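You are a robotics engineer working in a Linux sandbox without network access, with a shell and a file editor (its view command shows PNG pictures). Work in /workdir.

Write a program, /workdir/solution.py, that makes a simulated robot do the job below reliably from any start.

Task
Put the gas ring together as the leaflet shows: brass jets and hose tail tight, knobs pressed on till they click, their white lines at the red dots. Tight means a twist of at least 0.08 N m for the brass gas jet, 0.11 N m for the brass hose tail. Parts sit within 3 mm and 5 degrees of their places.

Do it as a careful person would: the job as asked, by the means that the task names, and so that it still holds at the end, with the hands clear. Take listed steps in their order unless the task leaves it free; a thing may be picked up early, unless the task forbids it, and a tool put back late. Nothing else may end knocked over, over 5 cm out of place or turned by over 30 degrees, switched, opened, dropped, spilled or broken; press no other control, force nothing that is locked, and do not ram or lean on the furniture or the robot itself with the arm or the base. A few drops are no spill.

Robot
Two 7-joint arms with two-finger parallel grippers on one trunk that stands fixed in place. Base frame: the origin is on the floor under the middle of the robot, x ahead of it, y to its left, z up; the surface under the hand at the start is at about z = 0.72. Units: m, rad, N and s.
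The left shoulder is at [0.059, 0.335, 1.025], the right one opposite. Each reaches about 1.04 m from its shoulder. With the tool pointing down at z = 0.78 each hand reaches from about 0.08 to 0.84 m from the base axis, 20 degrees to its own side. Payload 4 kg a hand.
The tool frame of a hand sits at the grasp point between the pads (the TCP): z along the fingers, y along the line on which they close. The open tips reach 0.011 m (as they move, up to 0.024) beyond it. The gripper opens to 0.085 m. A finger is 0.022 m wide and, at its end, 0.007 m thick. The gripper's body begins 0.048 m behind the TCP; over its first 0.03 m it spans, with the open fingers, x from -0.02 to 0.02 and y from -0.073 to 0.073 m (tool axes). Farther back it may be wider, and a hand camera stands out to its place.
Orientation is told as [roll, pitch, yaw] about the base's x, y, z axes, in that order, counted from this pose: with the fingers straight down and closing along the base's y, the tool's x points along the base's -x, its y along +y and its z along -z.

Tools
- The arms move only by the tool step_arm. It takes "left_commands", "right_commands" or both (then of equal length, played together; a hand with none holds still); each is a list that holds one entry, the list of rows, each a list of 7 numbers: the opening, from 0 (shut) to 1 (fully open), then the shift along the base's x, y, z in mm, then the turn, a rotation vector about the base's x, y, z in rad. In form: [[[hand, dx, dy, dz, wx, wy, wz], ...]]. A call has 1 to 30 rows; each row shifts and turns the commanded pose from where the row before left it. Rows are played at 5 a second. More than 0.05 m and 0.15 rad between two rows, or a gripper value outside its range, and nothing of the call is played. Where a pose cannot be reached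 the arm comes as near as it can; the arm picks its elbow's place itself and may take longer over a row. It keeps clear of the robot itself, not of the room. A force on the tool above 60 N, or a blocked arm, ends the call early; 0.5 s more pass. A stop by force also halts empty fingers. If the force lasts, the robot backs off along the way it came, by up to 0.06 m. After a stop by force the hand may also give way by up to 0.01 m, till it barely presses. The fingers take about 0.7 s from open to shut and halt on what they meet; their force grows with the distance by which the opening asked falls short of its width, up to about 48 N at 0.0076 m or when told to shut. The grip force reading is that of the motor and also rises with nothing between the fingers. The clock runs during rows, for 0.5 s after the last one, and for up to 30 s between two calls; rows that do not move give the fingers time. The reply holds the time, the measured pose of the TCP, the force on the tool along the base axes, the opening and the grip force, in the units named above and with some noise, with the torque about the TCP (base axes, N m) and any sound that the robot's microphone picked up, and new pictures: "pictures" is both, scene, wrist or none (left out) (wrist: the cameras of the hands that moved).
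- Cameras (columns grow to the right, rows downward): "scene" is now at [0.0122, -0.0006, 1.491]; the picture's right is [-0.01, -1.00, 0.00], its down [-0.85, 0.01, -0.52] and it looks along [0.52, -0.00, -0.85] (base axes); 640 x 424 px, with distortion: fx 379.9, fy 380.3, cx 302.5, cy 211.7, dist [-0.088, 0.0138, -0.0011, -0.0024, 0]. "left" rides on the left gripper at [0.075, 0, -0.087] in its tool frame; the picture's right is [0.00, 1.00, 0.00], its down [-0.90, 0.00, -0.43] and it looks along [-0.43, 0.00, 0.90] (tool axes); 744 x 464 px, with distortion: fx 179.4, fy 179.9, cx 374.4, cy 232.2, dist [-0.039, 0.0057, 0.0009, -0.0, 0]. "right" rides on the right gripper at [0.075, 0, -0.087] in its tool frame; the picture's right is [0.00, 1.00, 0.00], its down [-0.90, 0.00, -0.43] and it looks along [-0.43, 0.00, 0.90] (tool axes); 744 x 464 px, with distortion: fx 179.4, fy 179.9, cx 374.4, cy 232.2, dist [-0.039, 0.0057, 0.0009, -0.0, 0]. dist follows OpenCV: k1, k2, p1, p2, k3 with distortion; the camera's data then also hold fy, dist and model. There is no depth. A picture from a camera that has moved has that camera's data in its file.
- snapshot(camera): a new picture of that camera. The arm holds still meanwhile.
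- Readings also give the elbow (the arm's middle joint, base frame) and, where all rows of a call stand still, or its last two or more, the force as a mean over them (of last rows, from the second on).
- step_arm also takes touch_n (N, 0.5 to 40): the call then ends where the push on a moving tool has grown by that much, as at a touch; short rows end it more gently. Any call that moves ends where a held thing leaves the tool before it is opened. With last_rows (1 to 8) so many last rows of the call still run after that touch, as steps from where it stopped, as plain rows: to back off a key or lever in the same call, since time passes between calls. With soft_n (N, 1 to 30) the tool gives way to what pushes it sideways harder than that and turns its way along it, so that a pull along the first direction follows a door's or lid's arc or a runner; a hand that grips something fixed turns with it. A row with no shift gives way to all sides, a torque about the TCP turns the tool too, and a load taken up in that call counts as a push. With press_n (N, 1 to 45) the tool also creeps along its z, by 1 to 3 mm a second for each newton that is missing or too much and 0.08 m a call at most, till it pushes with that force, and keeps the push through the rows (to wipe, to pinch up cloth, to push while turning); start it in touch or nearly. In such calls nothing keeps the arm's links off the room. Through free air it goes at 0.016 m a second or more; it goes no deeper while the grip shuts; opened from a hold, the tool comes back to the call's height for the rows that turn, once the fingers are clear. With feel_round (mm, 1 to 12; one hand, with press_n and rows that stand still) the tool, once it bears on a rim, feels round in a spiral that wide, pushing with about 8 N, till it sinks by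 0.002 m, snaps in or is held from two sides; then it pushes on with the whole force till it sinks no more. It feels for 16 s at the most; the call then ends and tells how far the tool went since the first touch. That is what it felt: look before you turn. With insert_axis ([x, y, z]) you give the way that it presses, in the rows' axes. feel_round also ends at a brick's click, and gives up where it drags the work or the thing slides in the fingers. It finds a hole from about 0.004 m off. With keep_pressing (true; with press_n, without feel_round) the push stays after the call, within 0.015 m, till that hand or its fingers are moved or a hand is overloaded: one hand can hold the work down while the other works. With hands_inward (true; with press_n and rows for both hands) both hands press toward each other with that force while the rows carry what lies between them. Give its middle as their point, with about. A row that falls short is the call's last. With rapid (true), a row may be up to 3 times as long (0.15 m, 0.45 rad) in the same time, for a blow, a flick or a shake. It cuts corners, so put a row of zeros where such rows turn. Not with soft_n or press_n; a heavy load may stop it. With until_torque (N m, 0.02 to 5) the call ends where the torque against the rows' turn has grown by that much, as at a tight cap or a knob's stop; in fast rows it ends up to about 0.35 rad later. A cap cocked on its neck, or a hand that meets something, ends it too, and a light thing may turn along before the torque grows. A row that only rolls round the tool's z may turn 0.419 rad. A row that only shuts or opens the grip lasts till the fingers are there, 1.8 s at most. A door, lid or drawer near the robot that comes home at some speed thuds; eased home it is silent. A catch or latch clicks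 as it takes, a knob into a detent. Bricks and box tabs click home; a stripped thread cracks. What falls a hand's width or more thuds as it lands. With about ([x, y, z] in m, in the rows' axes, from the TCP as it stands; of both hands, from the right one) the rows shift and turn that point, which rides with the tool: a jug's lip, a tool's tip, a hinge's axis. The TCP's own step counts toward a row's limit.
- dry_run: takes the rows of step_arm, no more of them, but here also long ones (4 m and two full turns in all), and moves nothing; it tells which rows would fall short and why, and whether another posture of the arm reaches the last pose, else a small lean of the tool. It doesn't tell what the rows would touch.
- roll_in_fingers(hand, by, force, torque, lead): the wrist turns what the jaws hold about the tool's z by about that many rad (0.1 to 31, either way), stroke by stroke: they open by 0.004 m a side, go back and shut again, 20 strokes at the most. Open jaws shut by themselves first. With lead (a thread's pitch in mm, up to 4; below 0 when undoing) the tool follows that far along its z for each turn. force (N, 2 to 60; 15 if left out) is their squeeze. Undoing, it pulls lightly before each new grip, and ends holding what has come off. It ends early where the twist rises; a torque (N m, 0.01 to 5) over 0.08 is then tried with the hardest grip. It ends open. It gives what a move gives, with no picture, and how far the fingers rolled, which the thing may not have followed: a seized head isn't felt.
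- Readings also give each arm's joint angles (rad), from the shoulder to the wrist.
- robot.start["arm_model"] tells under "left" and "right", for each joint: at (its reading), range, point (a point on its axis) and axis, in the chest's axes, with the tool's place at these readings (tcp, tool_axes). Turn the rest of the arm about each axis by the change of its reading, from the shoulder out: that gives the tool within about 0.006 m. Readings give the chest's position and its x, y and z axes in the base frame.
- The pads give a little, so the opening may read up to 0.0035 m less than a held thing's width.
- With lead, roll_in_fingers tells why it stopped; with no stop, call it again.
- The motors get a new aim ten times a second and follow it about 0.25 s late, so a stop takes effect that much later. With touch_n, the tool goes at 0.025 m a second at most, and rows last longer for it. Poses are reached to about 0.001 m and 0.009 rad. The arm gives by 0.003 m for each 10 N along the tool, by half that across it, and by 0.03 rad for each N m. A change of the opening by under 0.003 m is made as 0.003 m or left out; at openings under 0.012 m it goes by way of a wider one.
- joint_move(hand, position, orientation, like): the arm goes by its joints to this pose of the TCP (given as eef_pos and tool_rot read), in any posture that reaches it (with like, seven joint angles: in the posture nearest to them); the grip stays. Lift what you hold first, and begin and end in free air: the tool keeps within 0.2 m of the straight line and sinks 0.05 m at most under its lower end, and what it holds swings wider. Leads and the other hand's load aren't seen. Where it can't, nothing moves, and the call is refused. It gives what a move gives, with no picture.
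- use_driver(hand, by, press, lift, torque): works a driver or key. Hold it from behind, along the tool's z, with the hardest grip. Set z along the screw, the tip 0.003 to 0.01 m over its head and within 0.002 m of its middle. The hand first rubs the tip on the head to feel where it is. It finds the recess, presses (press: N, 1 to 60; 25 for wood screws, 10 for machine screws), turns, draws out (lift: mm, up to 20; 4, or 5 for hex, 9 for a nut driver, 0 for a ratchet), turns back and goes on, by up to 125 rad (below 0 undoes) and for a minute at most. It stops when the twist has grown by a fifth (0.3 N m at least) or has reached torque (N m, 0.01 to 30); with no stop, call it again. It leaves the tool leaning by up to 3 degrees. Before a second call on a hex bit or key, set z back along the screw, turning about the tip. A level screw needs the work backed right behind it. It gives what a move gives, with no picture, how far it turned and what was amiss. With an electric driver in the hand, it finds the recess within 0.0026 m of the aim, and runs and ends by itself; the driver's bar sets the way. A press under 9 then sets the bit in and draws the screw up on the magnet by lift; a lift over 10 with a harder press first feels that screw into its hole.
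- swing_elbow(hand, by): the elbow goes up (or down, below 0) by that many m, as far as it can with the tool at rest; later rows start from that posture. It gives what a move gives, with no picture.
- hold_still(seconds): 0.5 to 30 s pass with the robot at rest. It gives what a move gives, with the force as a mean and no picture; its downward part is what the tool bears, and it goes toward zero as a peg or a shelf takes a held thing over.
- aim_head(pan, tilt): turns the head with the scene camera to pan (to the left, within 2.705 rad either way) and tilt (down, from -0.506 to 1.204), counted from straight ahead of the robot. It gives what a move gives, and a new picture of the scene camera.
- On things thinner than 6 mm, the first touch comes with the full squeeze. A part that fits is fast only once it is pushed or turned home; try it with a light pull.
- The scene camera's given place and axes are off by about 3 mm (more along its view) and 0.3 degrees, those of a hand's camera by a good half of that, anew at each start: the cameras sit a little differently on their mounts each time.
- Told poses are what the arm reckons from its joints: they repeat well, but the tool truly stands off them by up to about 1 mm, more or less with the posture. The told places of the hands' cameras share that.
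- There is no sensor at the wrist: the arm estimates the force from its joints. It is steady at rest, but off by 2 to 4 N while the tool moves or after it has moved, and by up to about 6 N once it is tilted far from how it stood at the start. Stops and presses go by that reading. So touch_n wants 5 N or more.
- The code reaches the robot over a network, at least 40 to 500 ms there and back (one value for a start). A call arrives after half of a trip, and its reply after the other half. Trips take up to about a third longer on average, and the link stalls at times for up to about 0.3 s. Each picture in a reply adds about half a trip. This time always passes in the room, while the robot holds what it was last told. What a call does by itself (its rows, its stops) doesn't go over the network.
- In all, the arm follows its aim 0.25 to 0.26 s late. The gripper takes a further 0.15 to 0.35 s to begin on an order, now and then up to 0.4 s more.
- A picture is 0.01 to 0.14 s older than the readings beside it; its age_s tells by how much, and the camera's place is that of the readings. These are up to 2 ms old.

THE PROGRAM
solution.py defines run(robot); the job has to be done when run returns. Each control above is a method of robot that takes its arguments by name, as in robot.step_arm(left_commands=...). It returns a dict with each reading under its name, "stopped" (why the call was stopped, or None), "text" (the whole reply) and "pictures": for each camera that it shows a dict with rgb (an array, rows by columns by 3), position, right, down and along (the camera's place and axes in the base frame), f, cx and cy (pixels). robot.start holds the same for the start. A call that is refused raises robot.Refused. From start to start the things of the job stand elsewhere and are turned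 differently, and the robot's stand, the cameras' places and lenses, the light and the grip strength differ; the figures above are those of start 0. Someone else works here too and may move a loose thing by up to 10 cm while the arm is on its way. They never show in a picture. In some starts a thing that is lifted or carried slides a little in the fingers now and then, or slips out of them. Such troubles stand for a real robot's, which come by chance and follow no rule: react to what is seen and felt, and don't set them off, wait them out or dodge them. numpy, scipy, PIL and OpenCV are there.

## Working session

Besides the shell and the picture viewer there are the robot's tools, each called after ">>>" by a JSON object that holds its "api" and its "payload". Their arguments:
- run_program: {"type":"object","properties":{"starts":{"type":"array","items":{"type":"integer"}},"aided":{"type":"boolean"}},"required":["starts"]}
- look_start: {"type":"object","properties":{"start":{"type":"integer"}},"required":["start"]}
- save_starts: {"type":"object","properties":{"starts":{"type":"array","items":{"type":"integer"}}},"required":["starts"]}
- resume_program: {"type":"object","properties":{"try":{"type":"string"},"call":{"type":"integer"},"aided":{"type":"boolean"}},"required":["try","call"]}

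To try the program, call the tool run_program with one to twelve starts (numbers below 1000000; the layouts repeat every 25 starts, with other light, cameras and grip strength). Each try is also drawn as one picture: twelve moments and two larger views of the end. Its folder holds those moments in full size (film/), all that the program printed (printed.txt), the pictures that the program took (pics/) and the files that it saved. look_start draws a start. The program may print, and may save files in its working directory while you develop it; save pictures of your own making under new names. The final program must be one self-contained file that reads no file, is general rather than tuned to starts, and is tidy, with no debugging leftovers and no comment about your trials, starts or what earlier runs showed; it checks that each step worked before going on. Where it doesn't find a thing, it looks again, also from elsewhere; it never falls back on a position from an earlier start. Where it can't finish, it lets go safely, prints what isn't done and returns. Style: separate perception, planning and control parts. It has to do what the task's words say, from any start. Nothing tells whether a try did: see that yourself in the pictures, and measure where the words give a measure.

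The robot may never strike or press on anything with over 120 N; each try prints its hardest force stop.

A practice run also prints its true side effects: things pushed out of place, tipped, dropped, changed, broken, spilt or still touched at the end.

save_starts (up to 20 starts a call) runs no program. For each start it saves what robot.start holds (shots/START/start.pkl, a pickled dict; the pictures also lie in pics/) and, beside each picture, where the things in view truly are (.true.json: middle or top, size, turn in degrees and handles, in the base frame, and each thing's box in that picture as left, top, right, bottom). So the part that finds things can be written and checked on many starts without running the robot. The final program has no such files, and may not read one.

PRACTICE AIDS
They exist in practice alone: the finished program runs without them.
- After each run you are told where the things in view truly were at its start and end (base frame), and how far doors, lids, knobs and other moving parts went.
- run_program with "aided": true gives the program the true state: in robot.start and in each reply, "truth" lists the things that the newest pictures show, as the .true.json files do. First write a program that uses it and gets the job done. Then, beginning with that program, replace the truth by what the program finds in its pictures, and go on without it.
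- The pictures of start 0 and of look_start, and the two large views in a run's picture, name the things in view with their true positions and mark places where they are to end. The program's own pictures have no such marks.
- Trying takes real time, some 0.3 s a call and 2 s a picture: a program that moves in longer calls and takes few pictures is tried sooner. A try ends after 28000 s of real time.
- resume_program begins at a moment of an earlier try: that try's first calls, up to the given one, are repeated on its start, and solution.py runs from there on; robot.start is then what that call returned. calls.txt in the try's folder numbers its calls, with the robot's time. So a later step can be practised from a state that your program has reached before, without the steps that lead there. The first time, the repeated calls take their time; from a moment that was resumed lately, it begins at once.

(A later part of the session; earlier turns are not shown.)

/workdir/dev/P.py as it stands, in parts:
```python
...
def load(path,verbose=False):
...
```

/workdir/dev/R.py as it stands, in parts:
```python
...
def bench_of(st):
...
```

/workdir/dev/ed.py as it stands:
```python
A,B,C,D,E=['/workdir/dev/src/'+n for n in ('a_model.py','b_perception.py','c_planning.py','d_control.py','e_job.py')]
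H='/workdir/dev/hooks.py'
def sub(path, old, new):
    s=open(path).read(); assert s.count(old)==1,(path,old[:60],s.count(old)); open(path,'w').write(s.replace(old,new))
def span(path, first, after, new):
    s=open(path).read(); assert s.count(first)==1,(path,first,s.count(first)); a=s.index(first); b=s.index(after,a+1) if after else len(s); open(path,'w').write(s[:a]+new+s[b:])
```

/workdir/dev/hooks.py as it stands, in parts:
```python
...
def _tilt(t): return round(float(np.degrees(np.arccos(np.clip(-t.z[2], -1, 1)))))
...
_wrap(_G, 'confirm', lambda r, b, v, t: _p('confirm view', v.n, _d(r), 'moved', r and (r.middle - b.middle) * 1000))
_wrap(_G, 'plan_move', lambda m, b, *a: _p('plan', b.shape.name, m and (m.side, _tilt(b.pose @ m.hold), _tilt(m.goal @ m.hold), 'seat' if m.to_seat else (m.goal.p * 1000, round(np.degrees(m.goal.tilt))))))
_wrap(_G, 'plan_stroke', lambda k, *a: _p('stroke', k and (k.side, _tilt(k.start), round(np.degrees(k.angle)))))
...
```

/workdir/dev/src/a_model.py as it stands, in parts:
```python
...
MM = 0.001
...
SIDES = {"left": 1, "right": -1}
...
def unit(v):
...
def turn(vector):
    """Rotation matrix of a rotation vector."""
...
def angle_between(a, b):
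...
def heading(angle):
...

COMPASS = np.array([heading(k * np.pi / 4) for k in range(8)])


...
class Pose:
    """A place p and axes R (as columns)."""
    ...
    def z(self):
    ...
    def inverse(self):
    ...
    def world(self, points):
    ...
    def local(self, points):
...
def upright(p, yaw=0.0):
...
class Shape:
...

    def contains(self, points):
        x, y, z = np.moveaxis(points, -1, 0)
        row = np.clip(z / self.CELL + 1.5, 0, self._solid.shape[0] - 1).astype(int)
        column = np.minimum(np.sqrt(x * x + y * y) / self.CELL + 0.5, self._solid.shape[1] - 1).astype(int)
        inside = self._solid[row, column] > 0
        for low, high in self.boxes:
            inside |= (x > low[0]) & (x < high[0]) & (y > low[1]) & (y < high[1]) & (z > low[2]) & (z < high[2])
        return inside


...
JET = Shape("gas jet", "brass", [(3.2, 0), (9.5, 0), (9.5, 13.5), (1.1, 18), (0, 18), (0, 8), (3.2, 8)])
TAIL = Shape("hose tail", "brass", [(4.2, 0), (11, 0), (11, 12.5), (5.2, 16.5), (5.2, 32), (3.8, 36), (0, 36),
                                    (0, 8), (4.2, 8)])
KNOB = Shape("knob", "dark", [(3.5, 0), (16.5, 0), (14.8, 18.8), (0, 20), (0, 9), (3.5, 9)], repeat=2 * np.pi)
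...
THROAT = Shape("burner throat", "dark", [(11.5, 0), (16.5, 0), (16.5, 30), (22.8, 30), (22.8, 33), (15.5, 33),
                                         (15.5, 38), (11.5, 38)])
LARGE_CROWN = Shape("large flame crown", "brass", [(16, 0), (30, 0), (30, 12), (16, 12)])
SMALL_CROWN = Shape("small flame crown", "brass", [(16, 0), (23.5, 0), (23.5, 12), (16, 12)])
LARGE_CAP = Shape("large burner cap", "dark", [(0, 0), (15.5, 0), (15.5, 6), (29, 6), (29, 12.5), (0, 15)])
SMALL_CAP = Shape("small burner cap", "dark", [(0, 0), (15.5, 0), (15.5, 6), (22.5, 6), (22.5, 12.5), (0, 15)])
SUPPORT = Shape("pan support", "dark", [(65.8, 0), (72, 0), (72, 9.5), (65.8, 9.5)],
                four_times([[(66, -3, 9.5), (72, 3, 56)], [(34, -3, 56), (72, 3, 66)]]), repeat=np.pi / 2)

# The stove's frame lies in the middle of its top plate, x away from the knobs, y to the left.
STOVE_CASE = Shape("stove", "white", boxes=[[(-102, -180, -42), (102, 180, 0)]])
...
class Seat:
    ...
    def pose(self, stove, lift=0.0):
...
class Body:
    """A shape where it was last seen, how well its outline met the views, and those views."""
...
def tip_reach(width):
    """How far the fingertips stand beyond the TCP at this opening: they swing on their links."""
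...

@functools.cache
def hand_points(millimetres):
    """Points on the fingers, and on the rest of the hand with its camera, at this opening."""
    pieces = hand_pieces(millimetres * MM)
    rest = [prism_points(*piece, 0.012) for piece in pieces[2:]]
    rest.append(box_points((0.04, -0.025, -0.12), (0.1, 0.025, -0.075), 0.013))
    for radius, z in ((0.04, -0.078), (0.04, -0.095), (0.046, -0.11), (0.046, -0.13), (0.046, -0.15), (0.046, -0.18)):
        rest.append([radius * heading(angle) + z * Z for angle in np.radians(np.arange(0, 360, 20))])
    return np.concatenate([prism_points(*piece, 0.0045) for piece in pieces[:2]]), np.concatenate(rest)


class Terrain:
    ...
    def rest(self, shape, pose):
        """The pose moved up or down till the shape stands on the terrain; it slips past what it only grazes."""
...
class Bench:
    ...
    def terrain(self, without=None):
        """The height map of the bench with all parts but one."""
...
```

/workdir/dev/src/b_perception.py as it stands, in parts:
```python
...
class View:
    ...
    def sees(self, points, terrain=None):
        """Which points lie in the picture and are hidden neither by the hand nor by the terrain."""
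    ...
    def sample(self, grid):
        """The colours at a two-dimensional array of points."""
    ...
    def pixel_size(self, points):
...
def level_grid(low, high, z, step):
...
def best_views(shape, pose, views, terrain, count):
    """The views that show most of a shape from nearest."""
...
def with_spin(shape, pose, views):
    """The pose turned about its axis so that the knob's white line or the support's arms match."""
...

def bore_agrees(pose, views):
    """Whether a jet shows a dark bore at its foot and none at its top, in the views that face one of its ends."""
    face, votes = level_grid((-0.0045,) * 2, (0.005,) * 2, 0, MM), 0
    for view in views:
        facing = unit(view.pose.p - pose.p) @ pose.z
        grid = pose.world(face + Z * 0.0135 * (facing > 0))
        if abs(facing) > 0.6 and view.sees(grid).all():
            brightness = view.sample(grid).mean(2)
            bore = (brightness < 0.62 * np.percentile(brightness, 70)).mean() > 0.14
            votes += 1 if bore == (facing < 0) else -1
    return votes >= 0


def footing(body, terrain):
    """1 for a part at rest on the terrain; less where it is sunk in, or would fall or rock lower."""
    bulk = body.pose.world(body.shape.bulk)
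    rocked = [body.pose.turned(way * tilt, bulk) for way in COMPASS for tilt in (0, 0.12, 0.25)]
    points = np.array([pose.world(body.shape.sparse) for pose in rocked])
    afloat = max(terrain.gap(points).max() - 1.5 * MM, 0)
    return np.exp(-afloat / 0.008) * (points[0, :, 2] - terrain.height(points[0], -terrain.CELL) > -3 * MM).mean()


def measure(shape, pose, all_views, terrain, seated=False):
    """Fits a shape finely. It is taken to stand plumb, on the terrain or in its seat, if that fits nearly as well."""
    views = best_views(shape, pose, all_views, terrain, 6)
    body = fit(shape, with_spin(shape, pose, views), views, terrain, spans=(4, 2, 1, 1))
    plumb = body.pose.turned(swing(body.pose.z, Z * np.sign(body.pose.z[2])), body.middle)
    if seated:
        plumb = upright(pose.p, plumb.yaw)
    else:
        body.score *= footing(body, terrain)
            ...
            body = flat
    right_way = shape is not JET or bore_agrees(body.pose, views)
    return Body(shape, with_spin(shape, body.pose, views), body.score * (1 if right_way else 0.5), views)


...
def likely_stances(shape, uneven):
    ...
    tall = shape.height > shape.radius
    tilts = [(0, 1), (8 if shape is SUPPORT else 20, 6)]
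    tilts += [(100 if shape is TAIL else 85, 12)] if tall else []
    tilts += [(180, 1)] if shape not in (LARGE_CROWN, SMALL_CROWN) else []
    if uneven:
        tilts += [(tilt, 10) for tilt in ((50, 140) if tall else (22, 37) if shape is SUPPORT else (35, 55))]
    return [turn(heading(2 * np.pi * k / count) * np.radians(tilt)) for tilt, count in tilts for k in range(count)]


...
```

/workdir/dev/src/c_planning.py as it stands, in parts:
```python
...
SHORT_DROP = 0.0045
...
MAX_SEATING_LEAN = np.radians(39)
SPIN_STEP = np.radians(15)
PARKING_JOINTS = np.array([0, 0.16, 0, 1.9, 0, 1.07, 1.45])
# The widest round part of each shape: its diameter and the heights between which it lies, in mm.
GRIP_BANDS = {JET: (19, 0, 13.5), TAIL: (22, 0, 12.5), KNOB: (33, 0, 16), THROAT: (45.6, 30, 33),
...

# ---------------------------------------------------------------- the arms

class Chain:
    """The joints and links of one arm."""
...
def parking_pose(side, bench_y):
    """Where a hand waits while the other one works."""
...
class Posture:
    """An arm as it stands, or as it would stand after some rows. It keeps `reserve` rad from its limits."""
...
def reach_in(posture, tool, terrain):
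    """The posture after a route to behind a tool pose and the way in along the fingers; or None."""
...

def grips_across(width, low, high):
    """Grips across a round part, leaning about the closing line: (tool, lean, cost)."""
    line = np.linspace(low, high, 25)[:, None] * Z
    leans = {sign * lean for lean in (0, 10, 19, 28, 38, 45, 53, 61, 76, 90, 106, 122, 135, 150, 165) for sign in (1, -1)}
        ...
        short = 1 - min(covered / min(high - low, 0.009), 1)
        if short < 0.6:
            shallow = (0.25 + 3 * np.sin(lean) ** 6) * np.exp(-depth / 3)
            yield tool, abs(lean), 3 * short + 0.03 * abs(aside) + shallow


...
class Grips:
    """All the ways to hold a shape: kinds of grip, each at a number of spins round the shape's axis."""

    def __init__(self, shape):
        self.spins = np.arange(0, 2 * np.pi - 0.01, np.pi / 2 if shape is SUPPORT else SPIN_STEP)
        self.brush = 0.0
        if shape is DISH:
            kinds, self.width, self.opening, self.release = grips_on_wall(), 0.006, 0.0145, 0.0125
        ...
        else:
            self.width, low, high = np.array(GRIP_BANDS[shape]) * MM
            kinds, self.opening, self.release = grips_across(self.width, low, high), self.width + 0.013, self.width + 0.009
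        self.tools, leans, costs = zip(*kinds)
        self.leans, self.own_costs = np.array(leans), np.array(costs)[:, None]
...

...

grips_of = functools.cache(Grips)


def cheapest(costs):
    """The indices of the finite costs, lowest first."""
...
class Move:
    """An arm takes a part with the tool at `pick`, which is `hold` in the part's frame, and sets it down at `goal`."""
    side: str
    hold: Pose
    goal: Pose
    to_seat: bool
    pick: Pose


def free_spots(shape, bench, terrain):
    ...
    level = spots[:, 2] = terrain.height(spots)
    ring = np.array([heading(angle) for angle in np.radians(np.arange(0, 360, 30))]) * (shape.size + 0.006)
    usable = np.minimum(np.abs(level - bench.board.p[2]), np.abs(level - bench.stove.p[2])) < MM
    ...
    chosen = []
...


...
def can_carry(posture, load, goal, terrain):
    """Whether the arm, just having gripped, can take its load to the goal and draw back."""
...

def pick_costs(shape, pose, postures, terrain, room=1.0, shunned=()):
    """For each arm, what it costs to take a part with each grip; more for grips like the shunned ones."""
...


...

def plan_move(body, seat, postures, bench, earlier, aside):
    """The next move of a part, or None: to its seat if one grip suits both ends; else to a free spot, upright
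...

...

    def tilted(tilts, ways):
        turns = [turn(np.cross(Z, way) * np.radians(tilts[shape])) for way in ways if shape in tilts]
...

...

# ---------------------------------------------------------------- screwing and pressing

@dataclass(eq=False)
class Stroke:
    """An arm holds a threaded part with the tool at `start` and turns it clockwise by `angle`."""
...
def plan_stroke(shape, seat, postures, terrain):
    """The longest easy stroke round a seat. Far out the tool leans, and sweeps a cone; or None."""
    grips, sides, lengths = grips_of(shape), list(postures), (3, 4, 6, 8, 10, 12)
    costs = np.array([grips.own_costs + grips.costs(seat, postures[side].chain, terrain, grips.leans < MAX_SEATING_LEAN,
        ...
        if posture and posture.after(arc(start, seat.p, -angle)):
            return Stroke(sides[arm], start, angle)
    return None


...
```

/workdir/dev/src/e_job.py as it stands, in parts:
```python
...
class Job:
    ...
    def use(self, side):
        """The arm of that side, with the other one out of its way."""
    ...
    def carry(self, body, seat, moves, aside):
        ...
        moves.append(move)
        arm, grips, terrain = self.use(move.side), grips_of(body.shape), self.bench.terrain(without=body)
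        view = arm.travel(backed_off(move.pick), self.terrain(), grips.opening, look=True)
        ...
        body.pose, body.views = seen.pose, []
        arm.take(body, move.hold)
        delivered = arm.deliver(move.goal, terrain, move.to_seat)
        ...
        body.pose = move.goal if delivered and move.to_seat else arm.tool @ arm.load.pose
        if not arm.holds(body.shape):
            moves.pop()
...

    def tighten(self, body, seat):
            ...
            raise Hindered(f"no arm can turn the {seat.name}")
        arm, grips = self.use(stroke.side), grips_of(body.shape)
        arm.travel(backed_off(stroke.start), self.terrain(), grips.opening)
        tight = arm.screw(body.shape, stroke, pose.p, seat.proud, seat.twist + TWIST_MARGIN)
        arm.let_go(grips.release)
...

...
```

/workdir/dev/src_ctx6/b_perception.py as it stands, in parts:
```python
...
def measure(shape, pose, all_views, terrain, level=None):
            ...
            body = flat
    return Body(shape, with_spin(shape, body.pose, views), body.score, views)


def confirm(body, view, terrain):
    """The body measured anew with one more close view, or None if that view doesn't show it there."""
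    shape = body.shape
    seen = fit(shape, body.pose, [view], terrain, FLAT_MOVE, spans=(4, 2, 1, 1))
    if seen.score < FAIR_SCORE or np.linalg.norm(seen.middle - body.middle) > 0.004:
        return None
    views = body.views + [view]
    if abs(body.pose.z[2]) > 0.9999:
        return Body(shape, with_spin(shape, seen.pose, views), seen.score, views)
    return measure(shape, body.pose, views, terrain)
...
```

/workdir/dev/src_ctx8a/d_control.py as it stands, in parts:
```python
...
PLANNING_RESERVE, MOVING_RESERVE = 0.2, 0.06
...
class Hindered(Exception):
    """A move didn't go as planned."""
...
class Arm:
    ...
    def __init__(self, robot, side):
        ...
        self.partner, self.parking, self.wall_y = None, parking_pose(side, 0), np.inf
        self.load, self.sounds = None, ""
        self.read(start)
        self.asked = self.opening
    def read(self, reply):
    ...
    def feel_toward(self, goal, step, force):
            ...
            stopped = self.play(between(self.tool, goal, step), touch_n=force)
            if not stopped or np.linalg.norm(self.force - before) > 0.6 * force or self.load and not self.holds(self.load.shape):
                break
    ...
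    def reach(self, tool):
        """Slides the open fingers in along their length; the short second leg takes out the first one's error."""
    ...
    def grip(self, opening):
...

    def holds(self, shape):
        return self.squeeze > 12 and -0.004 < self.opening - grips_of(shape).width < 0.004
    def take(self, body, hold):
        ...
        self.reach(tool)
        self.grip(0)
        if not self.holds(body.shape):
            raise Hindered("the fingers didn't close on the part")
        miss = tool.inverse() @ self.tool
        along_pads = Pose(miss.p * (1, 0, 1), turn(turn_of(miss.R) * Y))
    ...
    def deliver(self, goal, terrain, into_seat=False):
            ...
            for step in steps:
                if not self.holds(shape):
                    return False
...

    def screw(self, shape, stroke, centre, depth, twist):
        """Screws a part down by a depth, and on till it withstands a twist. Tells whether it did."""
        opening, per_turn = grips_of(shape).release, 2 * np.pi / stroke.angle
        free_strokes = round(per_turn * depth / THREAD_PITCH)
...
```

```bash
cd /workdir; cp -r dev/src dev/src_ctx8b; python - <<'E'
exec(open('/workdir/dev/ed.py').read())
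sub(A,'''    def contains(self, points):
''','''    def turned_over(self, pose):
        """The pose upside down, with the widest part of the section where it was."""
        waist = self.section[self.section[:, 0] == self.radius, 1].mean()
        return pose @ Pose(2 * waist * Z, turn(np.pi * X))

    def contains(self, points):
''')
sub(A,'''COMPASS = np.array([heading(k * np.pi / 4) for k in range(8)])
''','''def headings(count):
    return np.array([heading(2 * np.pi * k / count) for k in range(count)])


COMPASS = headings(8)
''')
sub(A,"rest.append([radius * heading(angle) + z * Z for angle in np.radians(np.arange(0, 360, 20))])","rest.append(radius * headings(18) + z * Z)")
sub(C,"ring = np.array([heading(angle) for angle in np.radians(np.arange(0, 360, 30))]) * (shape.size + 0.006)","ring = headings(12) * (shape.size + 0.006)")
sub(B,"[turn(heading(2 * np.pi * k / count) * np.radians(tilt)) for tilt, count in tilts for k in range(count)]","[turn(axis * np.radians(tilt)) for tilt, count in tilts for axis in headings(count)]")
sub(A,'''# The stove's frame lies''','''FLAME_SLOTS = 24

# The stove's frame lies''')
sub(A,''', repeat=np.pi / 2)

FLAME_SLOTS''',''', repeat=np.pi / 2)
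FLAME_SLOTS''')
span(B,'def bore_agrees(pose, views):','def footing(','''def shows_bore(shape, pose, view, terrain):
    """A jet has a dark bore in its foot."""
    grid = pose.world(level_grid((-0.0045,) * 2, (0.005,) * 2, 0, MM))
    if not view.sees(grid, terrain).all():
        return None
    brightness = view.sample(grid).mean(2)
    return (brightness < 0.62 * np.percentile(brightness, 70)).mean() > 0.14


def shows_spigot(shape, pose, view, terrain):
    """A cap has a spigot under it, whose edge makes a sharp ring; its top is a smooth dome."""
    radii = np.arange(8, 18.1, 0.5) * MM
    spokes, eye = headings(60)[:, None] * radii[:, None], pose.local(view.pose.p)
    behind = spokes[:, -1] + (eye - spokes[:, -1]) * shape.section[2, 1] / eye[2]
    usable = view.sees(pose.world(spokes), terrain).all(1) & (np.hypot(*behind.T[:2]) < shape.radius - 1.5 * MM)
    if usable.sum() < 15:
        return None
    brightness = ndimage.gaussian_filter1d(np.log(view.sample(pose.world(spokes)).mean(2)), 1.5, 0, mode="wrap")
    bend = np.abs(brightness[:, 4:] - 2 * brightness[:, 2:-2] + brightness[:, :-4])[usable]
    return np.median(bend[:, -7:].max(1)) - np.median(bend[:, :7].max(1)) > 0.022


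def shows_no_slots(shape, pose, view, terrain):
    """A crown has flame slots round its top, and none at its foot."""
    ways = headings(180)
    grid = pose.world(ways[:, None] * (shape.radius - np.array([[1], [1.75], [2.5]]) * MM))
    usable = view.sees(grid, terrain).all(1)
    if usable.mean() < 0.5 or view.pixel_size(pose.p) > 1.1 * MM:
        return None
    brightness = np.log(view.sample(grid)[usable, :, 0]).mean(1)
    wave = (ways[usable, 0] + 1j * ways[usable, 1]) ** FLAME_SLOTS
    return abs(np.mean((brightness - brightness.mean()) * wave)) < 0.008


# For the parts whose outline is much the same either way up: a test whether a view shows the foot where a pose has
# it, facing the camera. Each gives None where the view doesn't tell.
FOOT_TESTS = {JET: shows_bore, LARGE_CAP: shows_spigot, SMALL_CAP: shows_spigot,
              LARGE_CROWN: shows_no_slots, SMALL_CROWN: shows_no_slots}


def right_way_up(body, terrain):
    """Whether the views that face one of a part's ends agree with its pose on which end that is."""
    shape, votes = body.shape, 0.0
    for view in body.views if shape in FOOT_TESTS else []:
        facing = unit(view.pose.p - body.pose.p) @ body.pose.z
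        if abs(facing) > 0.6:
            foot = FOOT_TESTS[shape](shape, body.pose if facing < 0 else shape.turned_over(body.pose), view, terrain)
            votes += 0 if foot is None else (1 if foot == (facing < 0) else -1) / view.pixel_size(body.pose.p) ** 2
    return votes >= 0


''')
sub(B,'''def measure(shape, pose, all_views, terrain, seated=False):
    """Fits a shape finely. It is taken to stand plumb, on the terrain or in its seat, if that fits nearly as well."""
    views = best_views(shape, pose, all_views, terrain, 6)
''','''def settle(shape, pose, views, terrain, seated):
    """Fits a shape finely. It is taken to stand plumb, on the terrain or in its seat, if that fits nearly as well."""
''')
sub(B,'''    right_way = shape is not JET or bore_agrees(body.pose, views)
    return Body(shape, with_spin(shape, body.pose, views), body.score * (1 if right_way else 0.5), views)
''','''    return Body(shape, with_spin(shape, body.pose, views), body.score, views)


def measure(shape, pose, all_views, terrain, seated=False):
    """A part near a pose, or turned over there, as the best of the views show it."""
    views = best_views(shape, pose, all_views, terrain, 6)
    body = settle(shape, pose, views, terrain, seated)
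    if right_way_up(body, terrain):
        return body
    body = settle(shape, shape.turned_over(body.pose), views, terrain, False)
    return body if right_way_up(body, terrain) else replace(body, score=body.score / 2)
''')
sub(B,"    tilts += [(180, 1)] if shape not in (LARGE_CROWN, SMALL_CROWN) else []\n","")
sub(B,"tilts = [(0, 1), (8 if shape is SUPPORT else 20, 6)]","tilts = [(0, 1), (180, 1), (8 if shape is SUPPORT else 20, 6)]")

# ---- planning: several bands per shape
span(C,"# The widest round part of each shape","\n\n# ---------------------------------------------------------------- the arms",'''# The round parts by which a shape can be held, the widest first: a diameter and two heights, in mm.
GRIP_BANDS = {JET: [(19, 0, 13.5)], TAIL: [(22, 0, 12.5)], KNOB: [(33, 0, 16)], THROAT: [(45.6, 30, 33), (33, 2, 26)],
              LARGE_CROWN: [(60, 0, 12)], SMALL_CROWN: [(47, 0, 12)], LARGE_CAP: [(58, 6, 12.5)], SMALL_CAP: [(45, 6, 12.5)]}
# The tilt in degrees at which a part lies when it is knocked over, and one from which it falls upright.
OVERTURNED = {JET: (90, 20), TAIL: (106, 18), KNOB: (92, 25), THROAT: (80, 16), LARGE_CROWN: (180, 70),
              SMALL_CROWN: (180, 67), LARGE_CAP: (180, 75), SMALL_CAP: (180, 75)}
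''')
sub(C,'''def grips_across(width, low, high):
    """Grips across a round part, leaning about the closing line: (tool, lean, cost)."""
''','''def grips_across(shape, width, low, high):
    """Grips across a round part and clear of any wider one, leaning about the closing line: (tool, lean, cost)."""
    wider = shape.cloud[np.abs(shape.cloud[:, 1]) > width / 2 + MM]
''')
sub(C,'''        if short < 0.6:
''','''        x, _, z = tool.local(wider).T
        if short < 0.6 and not ((np.abs(x) < 0.013) & (z < tip_reach(width) + 2 * MM)).any():
''')
sub(C,'''    """All the ways to hold a shape: kinds of grip, each at a number of spins round the shape's axis."""

    def __init__(self, shape):
        self.spins = np.arange(0, 2 * np.pi - 0.01, np.pi / 2 if shape is SUPPORT else SPIN_STEP)
        self.brush = 0.0
''','''    """The ways to hold a shape at one width: kinds of grip, each at a number of spins round the shape's axis."""

    def __init__(self, shape, band):
        self.shape, self.brush = shape, 0.0
        self.spins = np.arange(0, 2 * np.pi - 0.01, np.pi / 2 if shape is SUPPORT else SPIN_STEP)
''')
sub(C,'''            self.width, low, high = np.array(GRIP_BANDS[shape]) * MM
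            kinds, self.opening, self.release = grips_across(self.width, low, high), self.width + 0.013, self.width + 0.009
''','''            kinds, self.width = grips_across(shape, *np.array(band) * MM), band[0] * MM
            self.opening, self.release = self.width + 0.013, self.width + 0.009
''')
sub(C,'''grips_of = functools.cache(Grips)
''','''@functools.cache
def grips_of(shape):
    return [Grips(shape, band) for band in GRIP_BANDS.get(shape, [None])]
''')
sub(C,'''    side: str
    hold: Pose
''','''    side: str
    grips: Grips
    hold: Pose
''')
span(C,"def pick_costs(","def plan_move(",'''def pick_costs(grips, pose, postures, terrain, room, shunned):
    """For each arm, what it costs to take a part with each grip; more for grips like the shunned ones."""
    p, R = pose.world(grips.p), pose.R @ grips.R
    likeness = sum((np.linalg.norm(p - tool.p, axis=-1) < 0.03) * (R[..., 1] @ tool.R[:, 1]) ** 8 * (R[..., 2] @ tool.z) ** 8
                   for tool in shunned)
    return np.array([grips.costs(pose, posture.chain, terrain, np.ones(len(p), bool), grips.opening, room)
                     for posture in postures.values()]) + grips.own_costs + 4 * likeness


class Pickup:
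    """The ways in which the arms can take a part as it lies, and where they can bring it with each."""

    def __init__(self, shape, pose, postures, terrain, room=1.0, shunned=()):
        self.pose, self.postures, self.terrain, self.reached = pose, postures, terrain, {}
        self.picks = {grips: pick_costs(grips, pose, postures, terrain, room, shunned) for grips in grips_of(shape)}

    def first_move(self, goals, seat):
        """The cheapest move to the first of the goals for which one grip suits both ends; or None."""
        usable = [grips for grips, costs in self.picks.items() if np.isfinite(costs).any()]
        moves = (self.move_to(goal, grips, goal is seat) for goal in (goals if usable else []) for grips in usable)
        return next(filter(None, moves), None)

    def move_to(self, goal, grips, to_seat):
        sides, picks, tried = list(self.postures), self.picks[grips], set()
        kinds = grips.leans < (MAX_SEATING_LEAN if to_seat else np.inf)
        places = [grips.costs(goal, posture.chain, self.terrain, kinds & np.isfinite(pick).any(1), grips.release)
                  for posture, pick in zip(self.postures.values(), picks)]
        costs = picks[..., None] + np.array(places)[:, :, None]
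        if to_seat and grips.shape is KNOB:
            costs[..., ~np.eye(len(grips.spins), dtype=bool)] = np.inf
        for arm, kind, spin, end_spin in cheapest(costs):
            hold = grips.tool(kind, spin)
            key = (arm, hold.R.round(2).tobytes())
            if key not in self.reached:
                self.reached[key] = reach_in(self.postures[sides[arm]], self.pose @ hold, self.terrain)
            if self.reached[key] and (key, end_spin) not in tried and len(tried) < 30:
                tried.add((key, end_spin))
                end = goal @ upright(np.zeros(3), grips.spins[end_spin] - grips.spins[spin])
                if can_carry(self.reached[key], Body(grips.shape, hold.inverse()), end, self.terrain):
                    return Move(sides[arm], grips, hold, end, to_seat, self.pose @ hold)
        return None


''')
span(C,"    def tilted(tilts, ways):","\n\n# ---------------------------------------------------------------- screwing",'''    def tilted(tilt, ways):
        turns = [turn(np.cross(Z, way) * np.radians(tilt)) for way in ways]
        return [terrain.rest(shape, Pose(spot - R @ shape.middle, R)) for spot in spots for R in turns]

    standing, lying = [upright(spot + Z * drop) for drop in (0, SHORT_DROP) for spot in spots], []
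    if shape in OVERTURNED:
        lying_tilt, righting_tilt = OVERTURNED[shape]
        lying = tilted(lying_tilt, [heading(way) for way in np.radians([180, 140, 220, 100, 260])])
        standing += tilted(righting_tilt, COMPASS) if body.pose.tilt > 1 else []
    straighten = body.pose.tilt > 0.01 and any(move.to_seat for move in earlier)
    goals = standing + [seat] if aside or straighten else [seat] + standing

    @functools.cache
    def can_stand_up(pose):
        return Pickup(shape, pose, postures, terrain).first_move(goals, seat)

    for room in (1.0, 0.5, 0.0):
        pickup = Pickup(shape, body.pose, postures, terrain, room, [move.pick for move in earlier])
        move = pickup.first_move(itertools.chain(goals, filter(can_stand_up, lying)), seat)
        if move:
            return move
    return None
''')
sub(C,'''    side: str
    start: Pose
''','''    side: str
    grips: Grips
    start: Pose
''')
sub(C,"grips, sides, lengths = grips_of(shape), list","grips, sides, lengths = grips_of(shape)[0], list")
sub(C,"return Stroke(sides[arm], start, angle)","return Stroke(sides[arm], grips, start, angle)")

# ---- control
sub(D,'''        self.load, self.sounds = None, ""
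''','''        self.load, self.width, self.sounds = None, 0.0, ""
''')
sub(D,"or self.load and not self.holds(self.load.shape):","or self.load and not self.holds():")
span(D,"    def holds(self, shape):","        miss = tool.inverse()",'''    def clamp(self, width):
        """Shuts the fingers on something of this width. Tells whether they hold it."""
        self.width = width
        self.grip(0)
        return self.holds()

    def holds(self):
        return self.squeeze > 12 and abs(self.opening - self.width) < 0.004

    def take(self, body, hold, width):
        """Grips a body with the tool at `hold` in the body's frame."""
        tool = body.pose @ hold
        self.reach(tool)
        if not self.clamp(width):
            raise Hindered("the fingers didn't close on the part")
''')
s=open(D).read().replace("self.holds(self.load.shape)","self.holds()")
s=s.replace('''            self.grip(0)
            if not self.holds(shape):
                break
''','''            if not self.clamp(stroke.grips.width):
                break
''').replace("self.holds(shape)","self.holds()").replace("def screw(self, shape, stroke,","def screw(self, stroke,").replace("grips_of(shape).release, 2","stroke.grips.release, 2")
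open(D,'w').write(s)
sub(E,"arm, grips, terrain = self.use(move.side), grips_of(body.shape), self","arm, grips, terrain = self.use(move.side), move.grips, self")
sub(E,"arm.take(body, move.hold)","arm.take(body, move.hold, grips.width)")
sub(E,"arm.holds(body.shape)","arm.holds()")
sub(E,"arm, grips = self.use(stroke.side), grips_of(body.shape)","arm, grips = self.use(stroke.side), stroke.grips")
sub(E,"arm.screw(body.shape, stroke,","arm.screw(stroke,")
sub(H,"(m.side, _tilt(b.pose @ m.hold)","(m.side, round(m.grips.width * 1000), _tilt(b.pose @ m.hold)")
E
grep -n "grips_of\|holds(" dev/src/*.py | cut -c1-150
cat > dev/t37.py <<'E'
# planner on the states where no plan was found
exec(open('dev/R.py').read())
CHEST=Pose(np.array([0,0,1.025]),np.eye(3))
def postures(L,st,B):
    P={}
    for h in SIDES:
        m,bias,q,tool=st['arms'][h]; o='right' if h=='left' else 'left'
        P[h]=Posture(Chain(L['model'][h],CHEST),q,Pose(*tool),B.wall_y,parking_pose(o,B.board.p[1]).p,PLANNING_RESERVE)
    return P
tl=lambda p:round(np.degrees(np.arccos(min(1,-p.z[2]))))
def chain_of(b,seat,P,B):
    for k in range(4):
        t0=time.time(); m=plan_move(b,seat,P,B,[],False)
        print('   ',m and (m.side,round(m.grips.width*1000),'lean',round(np.degrees(angle_between(m.hold.z,-Z))),tl(m.pick),tl(m.goal@m.hold),'seat' if m.to_seat else round(np.degrees(m.goal.tilt)),(m.goal.p*1000).round()),'%.0fs'%(time.time()-t0),flush=True)
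        if not m or m.to_seat: break
        b.pose=B.terrain(without=b).rest(b.shape,m.goal if m.goal.tilt>np.radians(OVERTURNED[b.shape][1]+1) else upright(m.goal.p))
if __name__=='__main__':
  for run in sys.argv[1:]:
    L=pickle.load(open(f'runs/{run}/log.pkl','rb')); seen=[]
    for st in L['states']:
        if 'plan' not in st: continue
        B=bench_of(st); b=B.loose[st['plan']['index']]
        if any(np.linalg.norm(b.middle-p)<.01 for p in seen): continue
        seen.append(b.middle); print(run,st['call'],b.shape.name,(b.middle*1000).round(),round(np.degrees(b.pose.tilt)),b.pose.z)
        chain_of(b,Pose(*st['plan']['seat']),postures(L,st,B),B)
E
(python dev/t37.py 019_start135 > /tmp/a.txt 2>&1 &  python dev/t37.py 019_start140 019_start143 > /tmp/b.txt 2>&1; wait); cat /tmp/a.txt /tmp/b.txt
```

```text
dev/src/c_planning.py:257:def grips_of(shape):
dev/src/c_planning.py:326:        self.picks = {grips: pick_costs(grips, pose, postures, terrain, room, shunned) for grips in grips_of(shape)}
dev/src/c_planning.py:409:    grips, sides, lengths = grips_of(shape)[0], list(postures), (3, 4, 6, 8, 10, 12)
dev/src/d_control.py:112:            if not stopped or np.linalg.norm(self.force - before) > 0.6 * force or self.load and not self.holds():
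dev/src/d_control.py:131:        return self.holds()
dev/src/d_control.py:133:    def holds(self):
dev/src/d_control.py:166:                if not self.holds():
dev/src/d_control.py:169:            if self.holds() and into_seat and self.tool.p[2] - tool.p[2] > highest:
dev/src/d_control.py:174:        return self.holds() and lowest < self.tool.p[2] - tool.p[2] < highest
dev/src/d_control.py:183:        if self.load and self.holds():
dev/src/e_job.py:250:        if not arm.holds():
019_start135 89 burner throat [835. 274. 740.] 180 [-0. -0. -1.]
    None 11s
019_start135 244 burner throat [ 822. -244.  742.] 81 [ 0.45 -0.88  0.15]
    None 0s
019_start140 88 burner throat [852.   9. 739.] 180 [-0.  0. -1.]
    None 11s
019_start143 373 small burner cap [693.  77. 789.] 31 [ 0.33 -0.39  0.86]
    None 0s
```

```bash
cd /workdir; ls; ls dev dev/src; wc -l dev/src/*; cat dev/build.sh
```

```text
dev
pics
runs
shots
solution.py
start0
dev:
P.py
Q.py
R.py
build.sh
c1.py
collect1.py
collect2.py
drops.py
drops2.py
ed.py
g1.py
hl.sh
hooks.py
k2.py
k3.py
kin.py
lib0.py
m1.py
m2.py
m3.py
m4.py
mount.py
p1.py
p2.py
p3.py
s1.py
show.sh
src
src_ctx5
src_ctx6
src_ctx8a
src_ctx8b
t1.py
t10.py
t11.py
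t12.py
t13.py
t14.py
t2.py
t20.py
t21.py
t22.py
t23.py
t24.py
t25.py
t26.py
t27.py
t28.py
t29.py
t3.py
t30.py
t31.py
t32.py
t33.py
t34.py
t34b.py
t35.py
t36.py
t37.py
t4.py
t5.py
t6.py
t7.py
t8.py
t9.py
tab.py
util.py
v

dev/src:
a_model.py
b_perception.py
c_planning.py
d_control.py
e_job.py
  437 dev/src/a_model.py
  491 dev/src/b_perception.py
  426 dev/src/c_planning.py
  233 dev/src/d_control.py
  348 dev/src/e_job.py
 1935 total
#!/bin/sh
# build.sh [hooks]
cd /workdir; cat dev/src/*.py > solution.py; [ -n "$1" ] && cat "$@" >> solution.py; python -c "import ast;ast.parse(open('solution.py').read())"; wc -l solution.py
```

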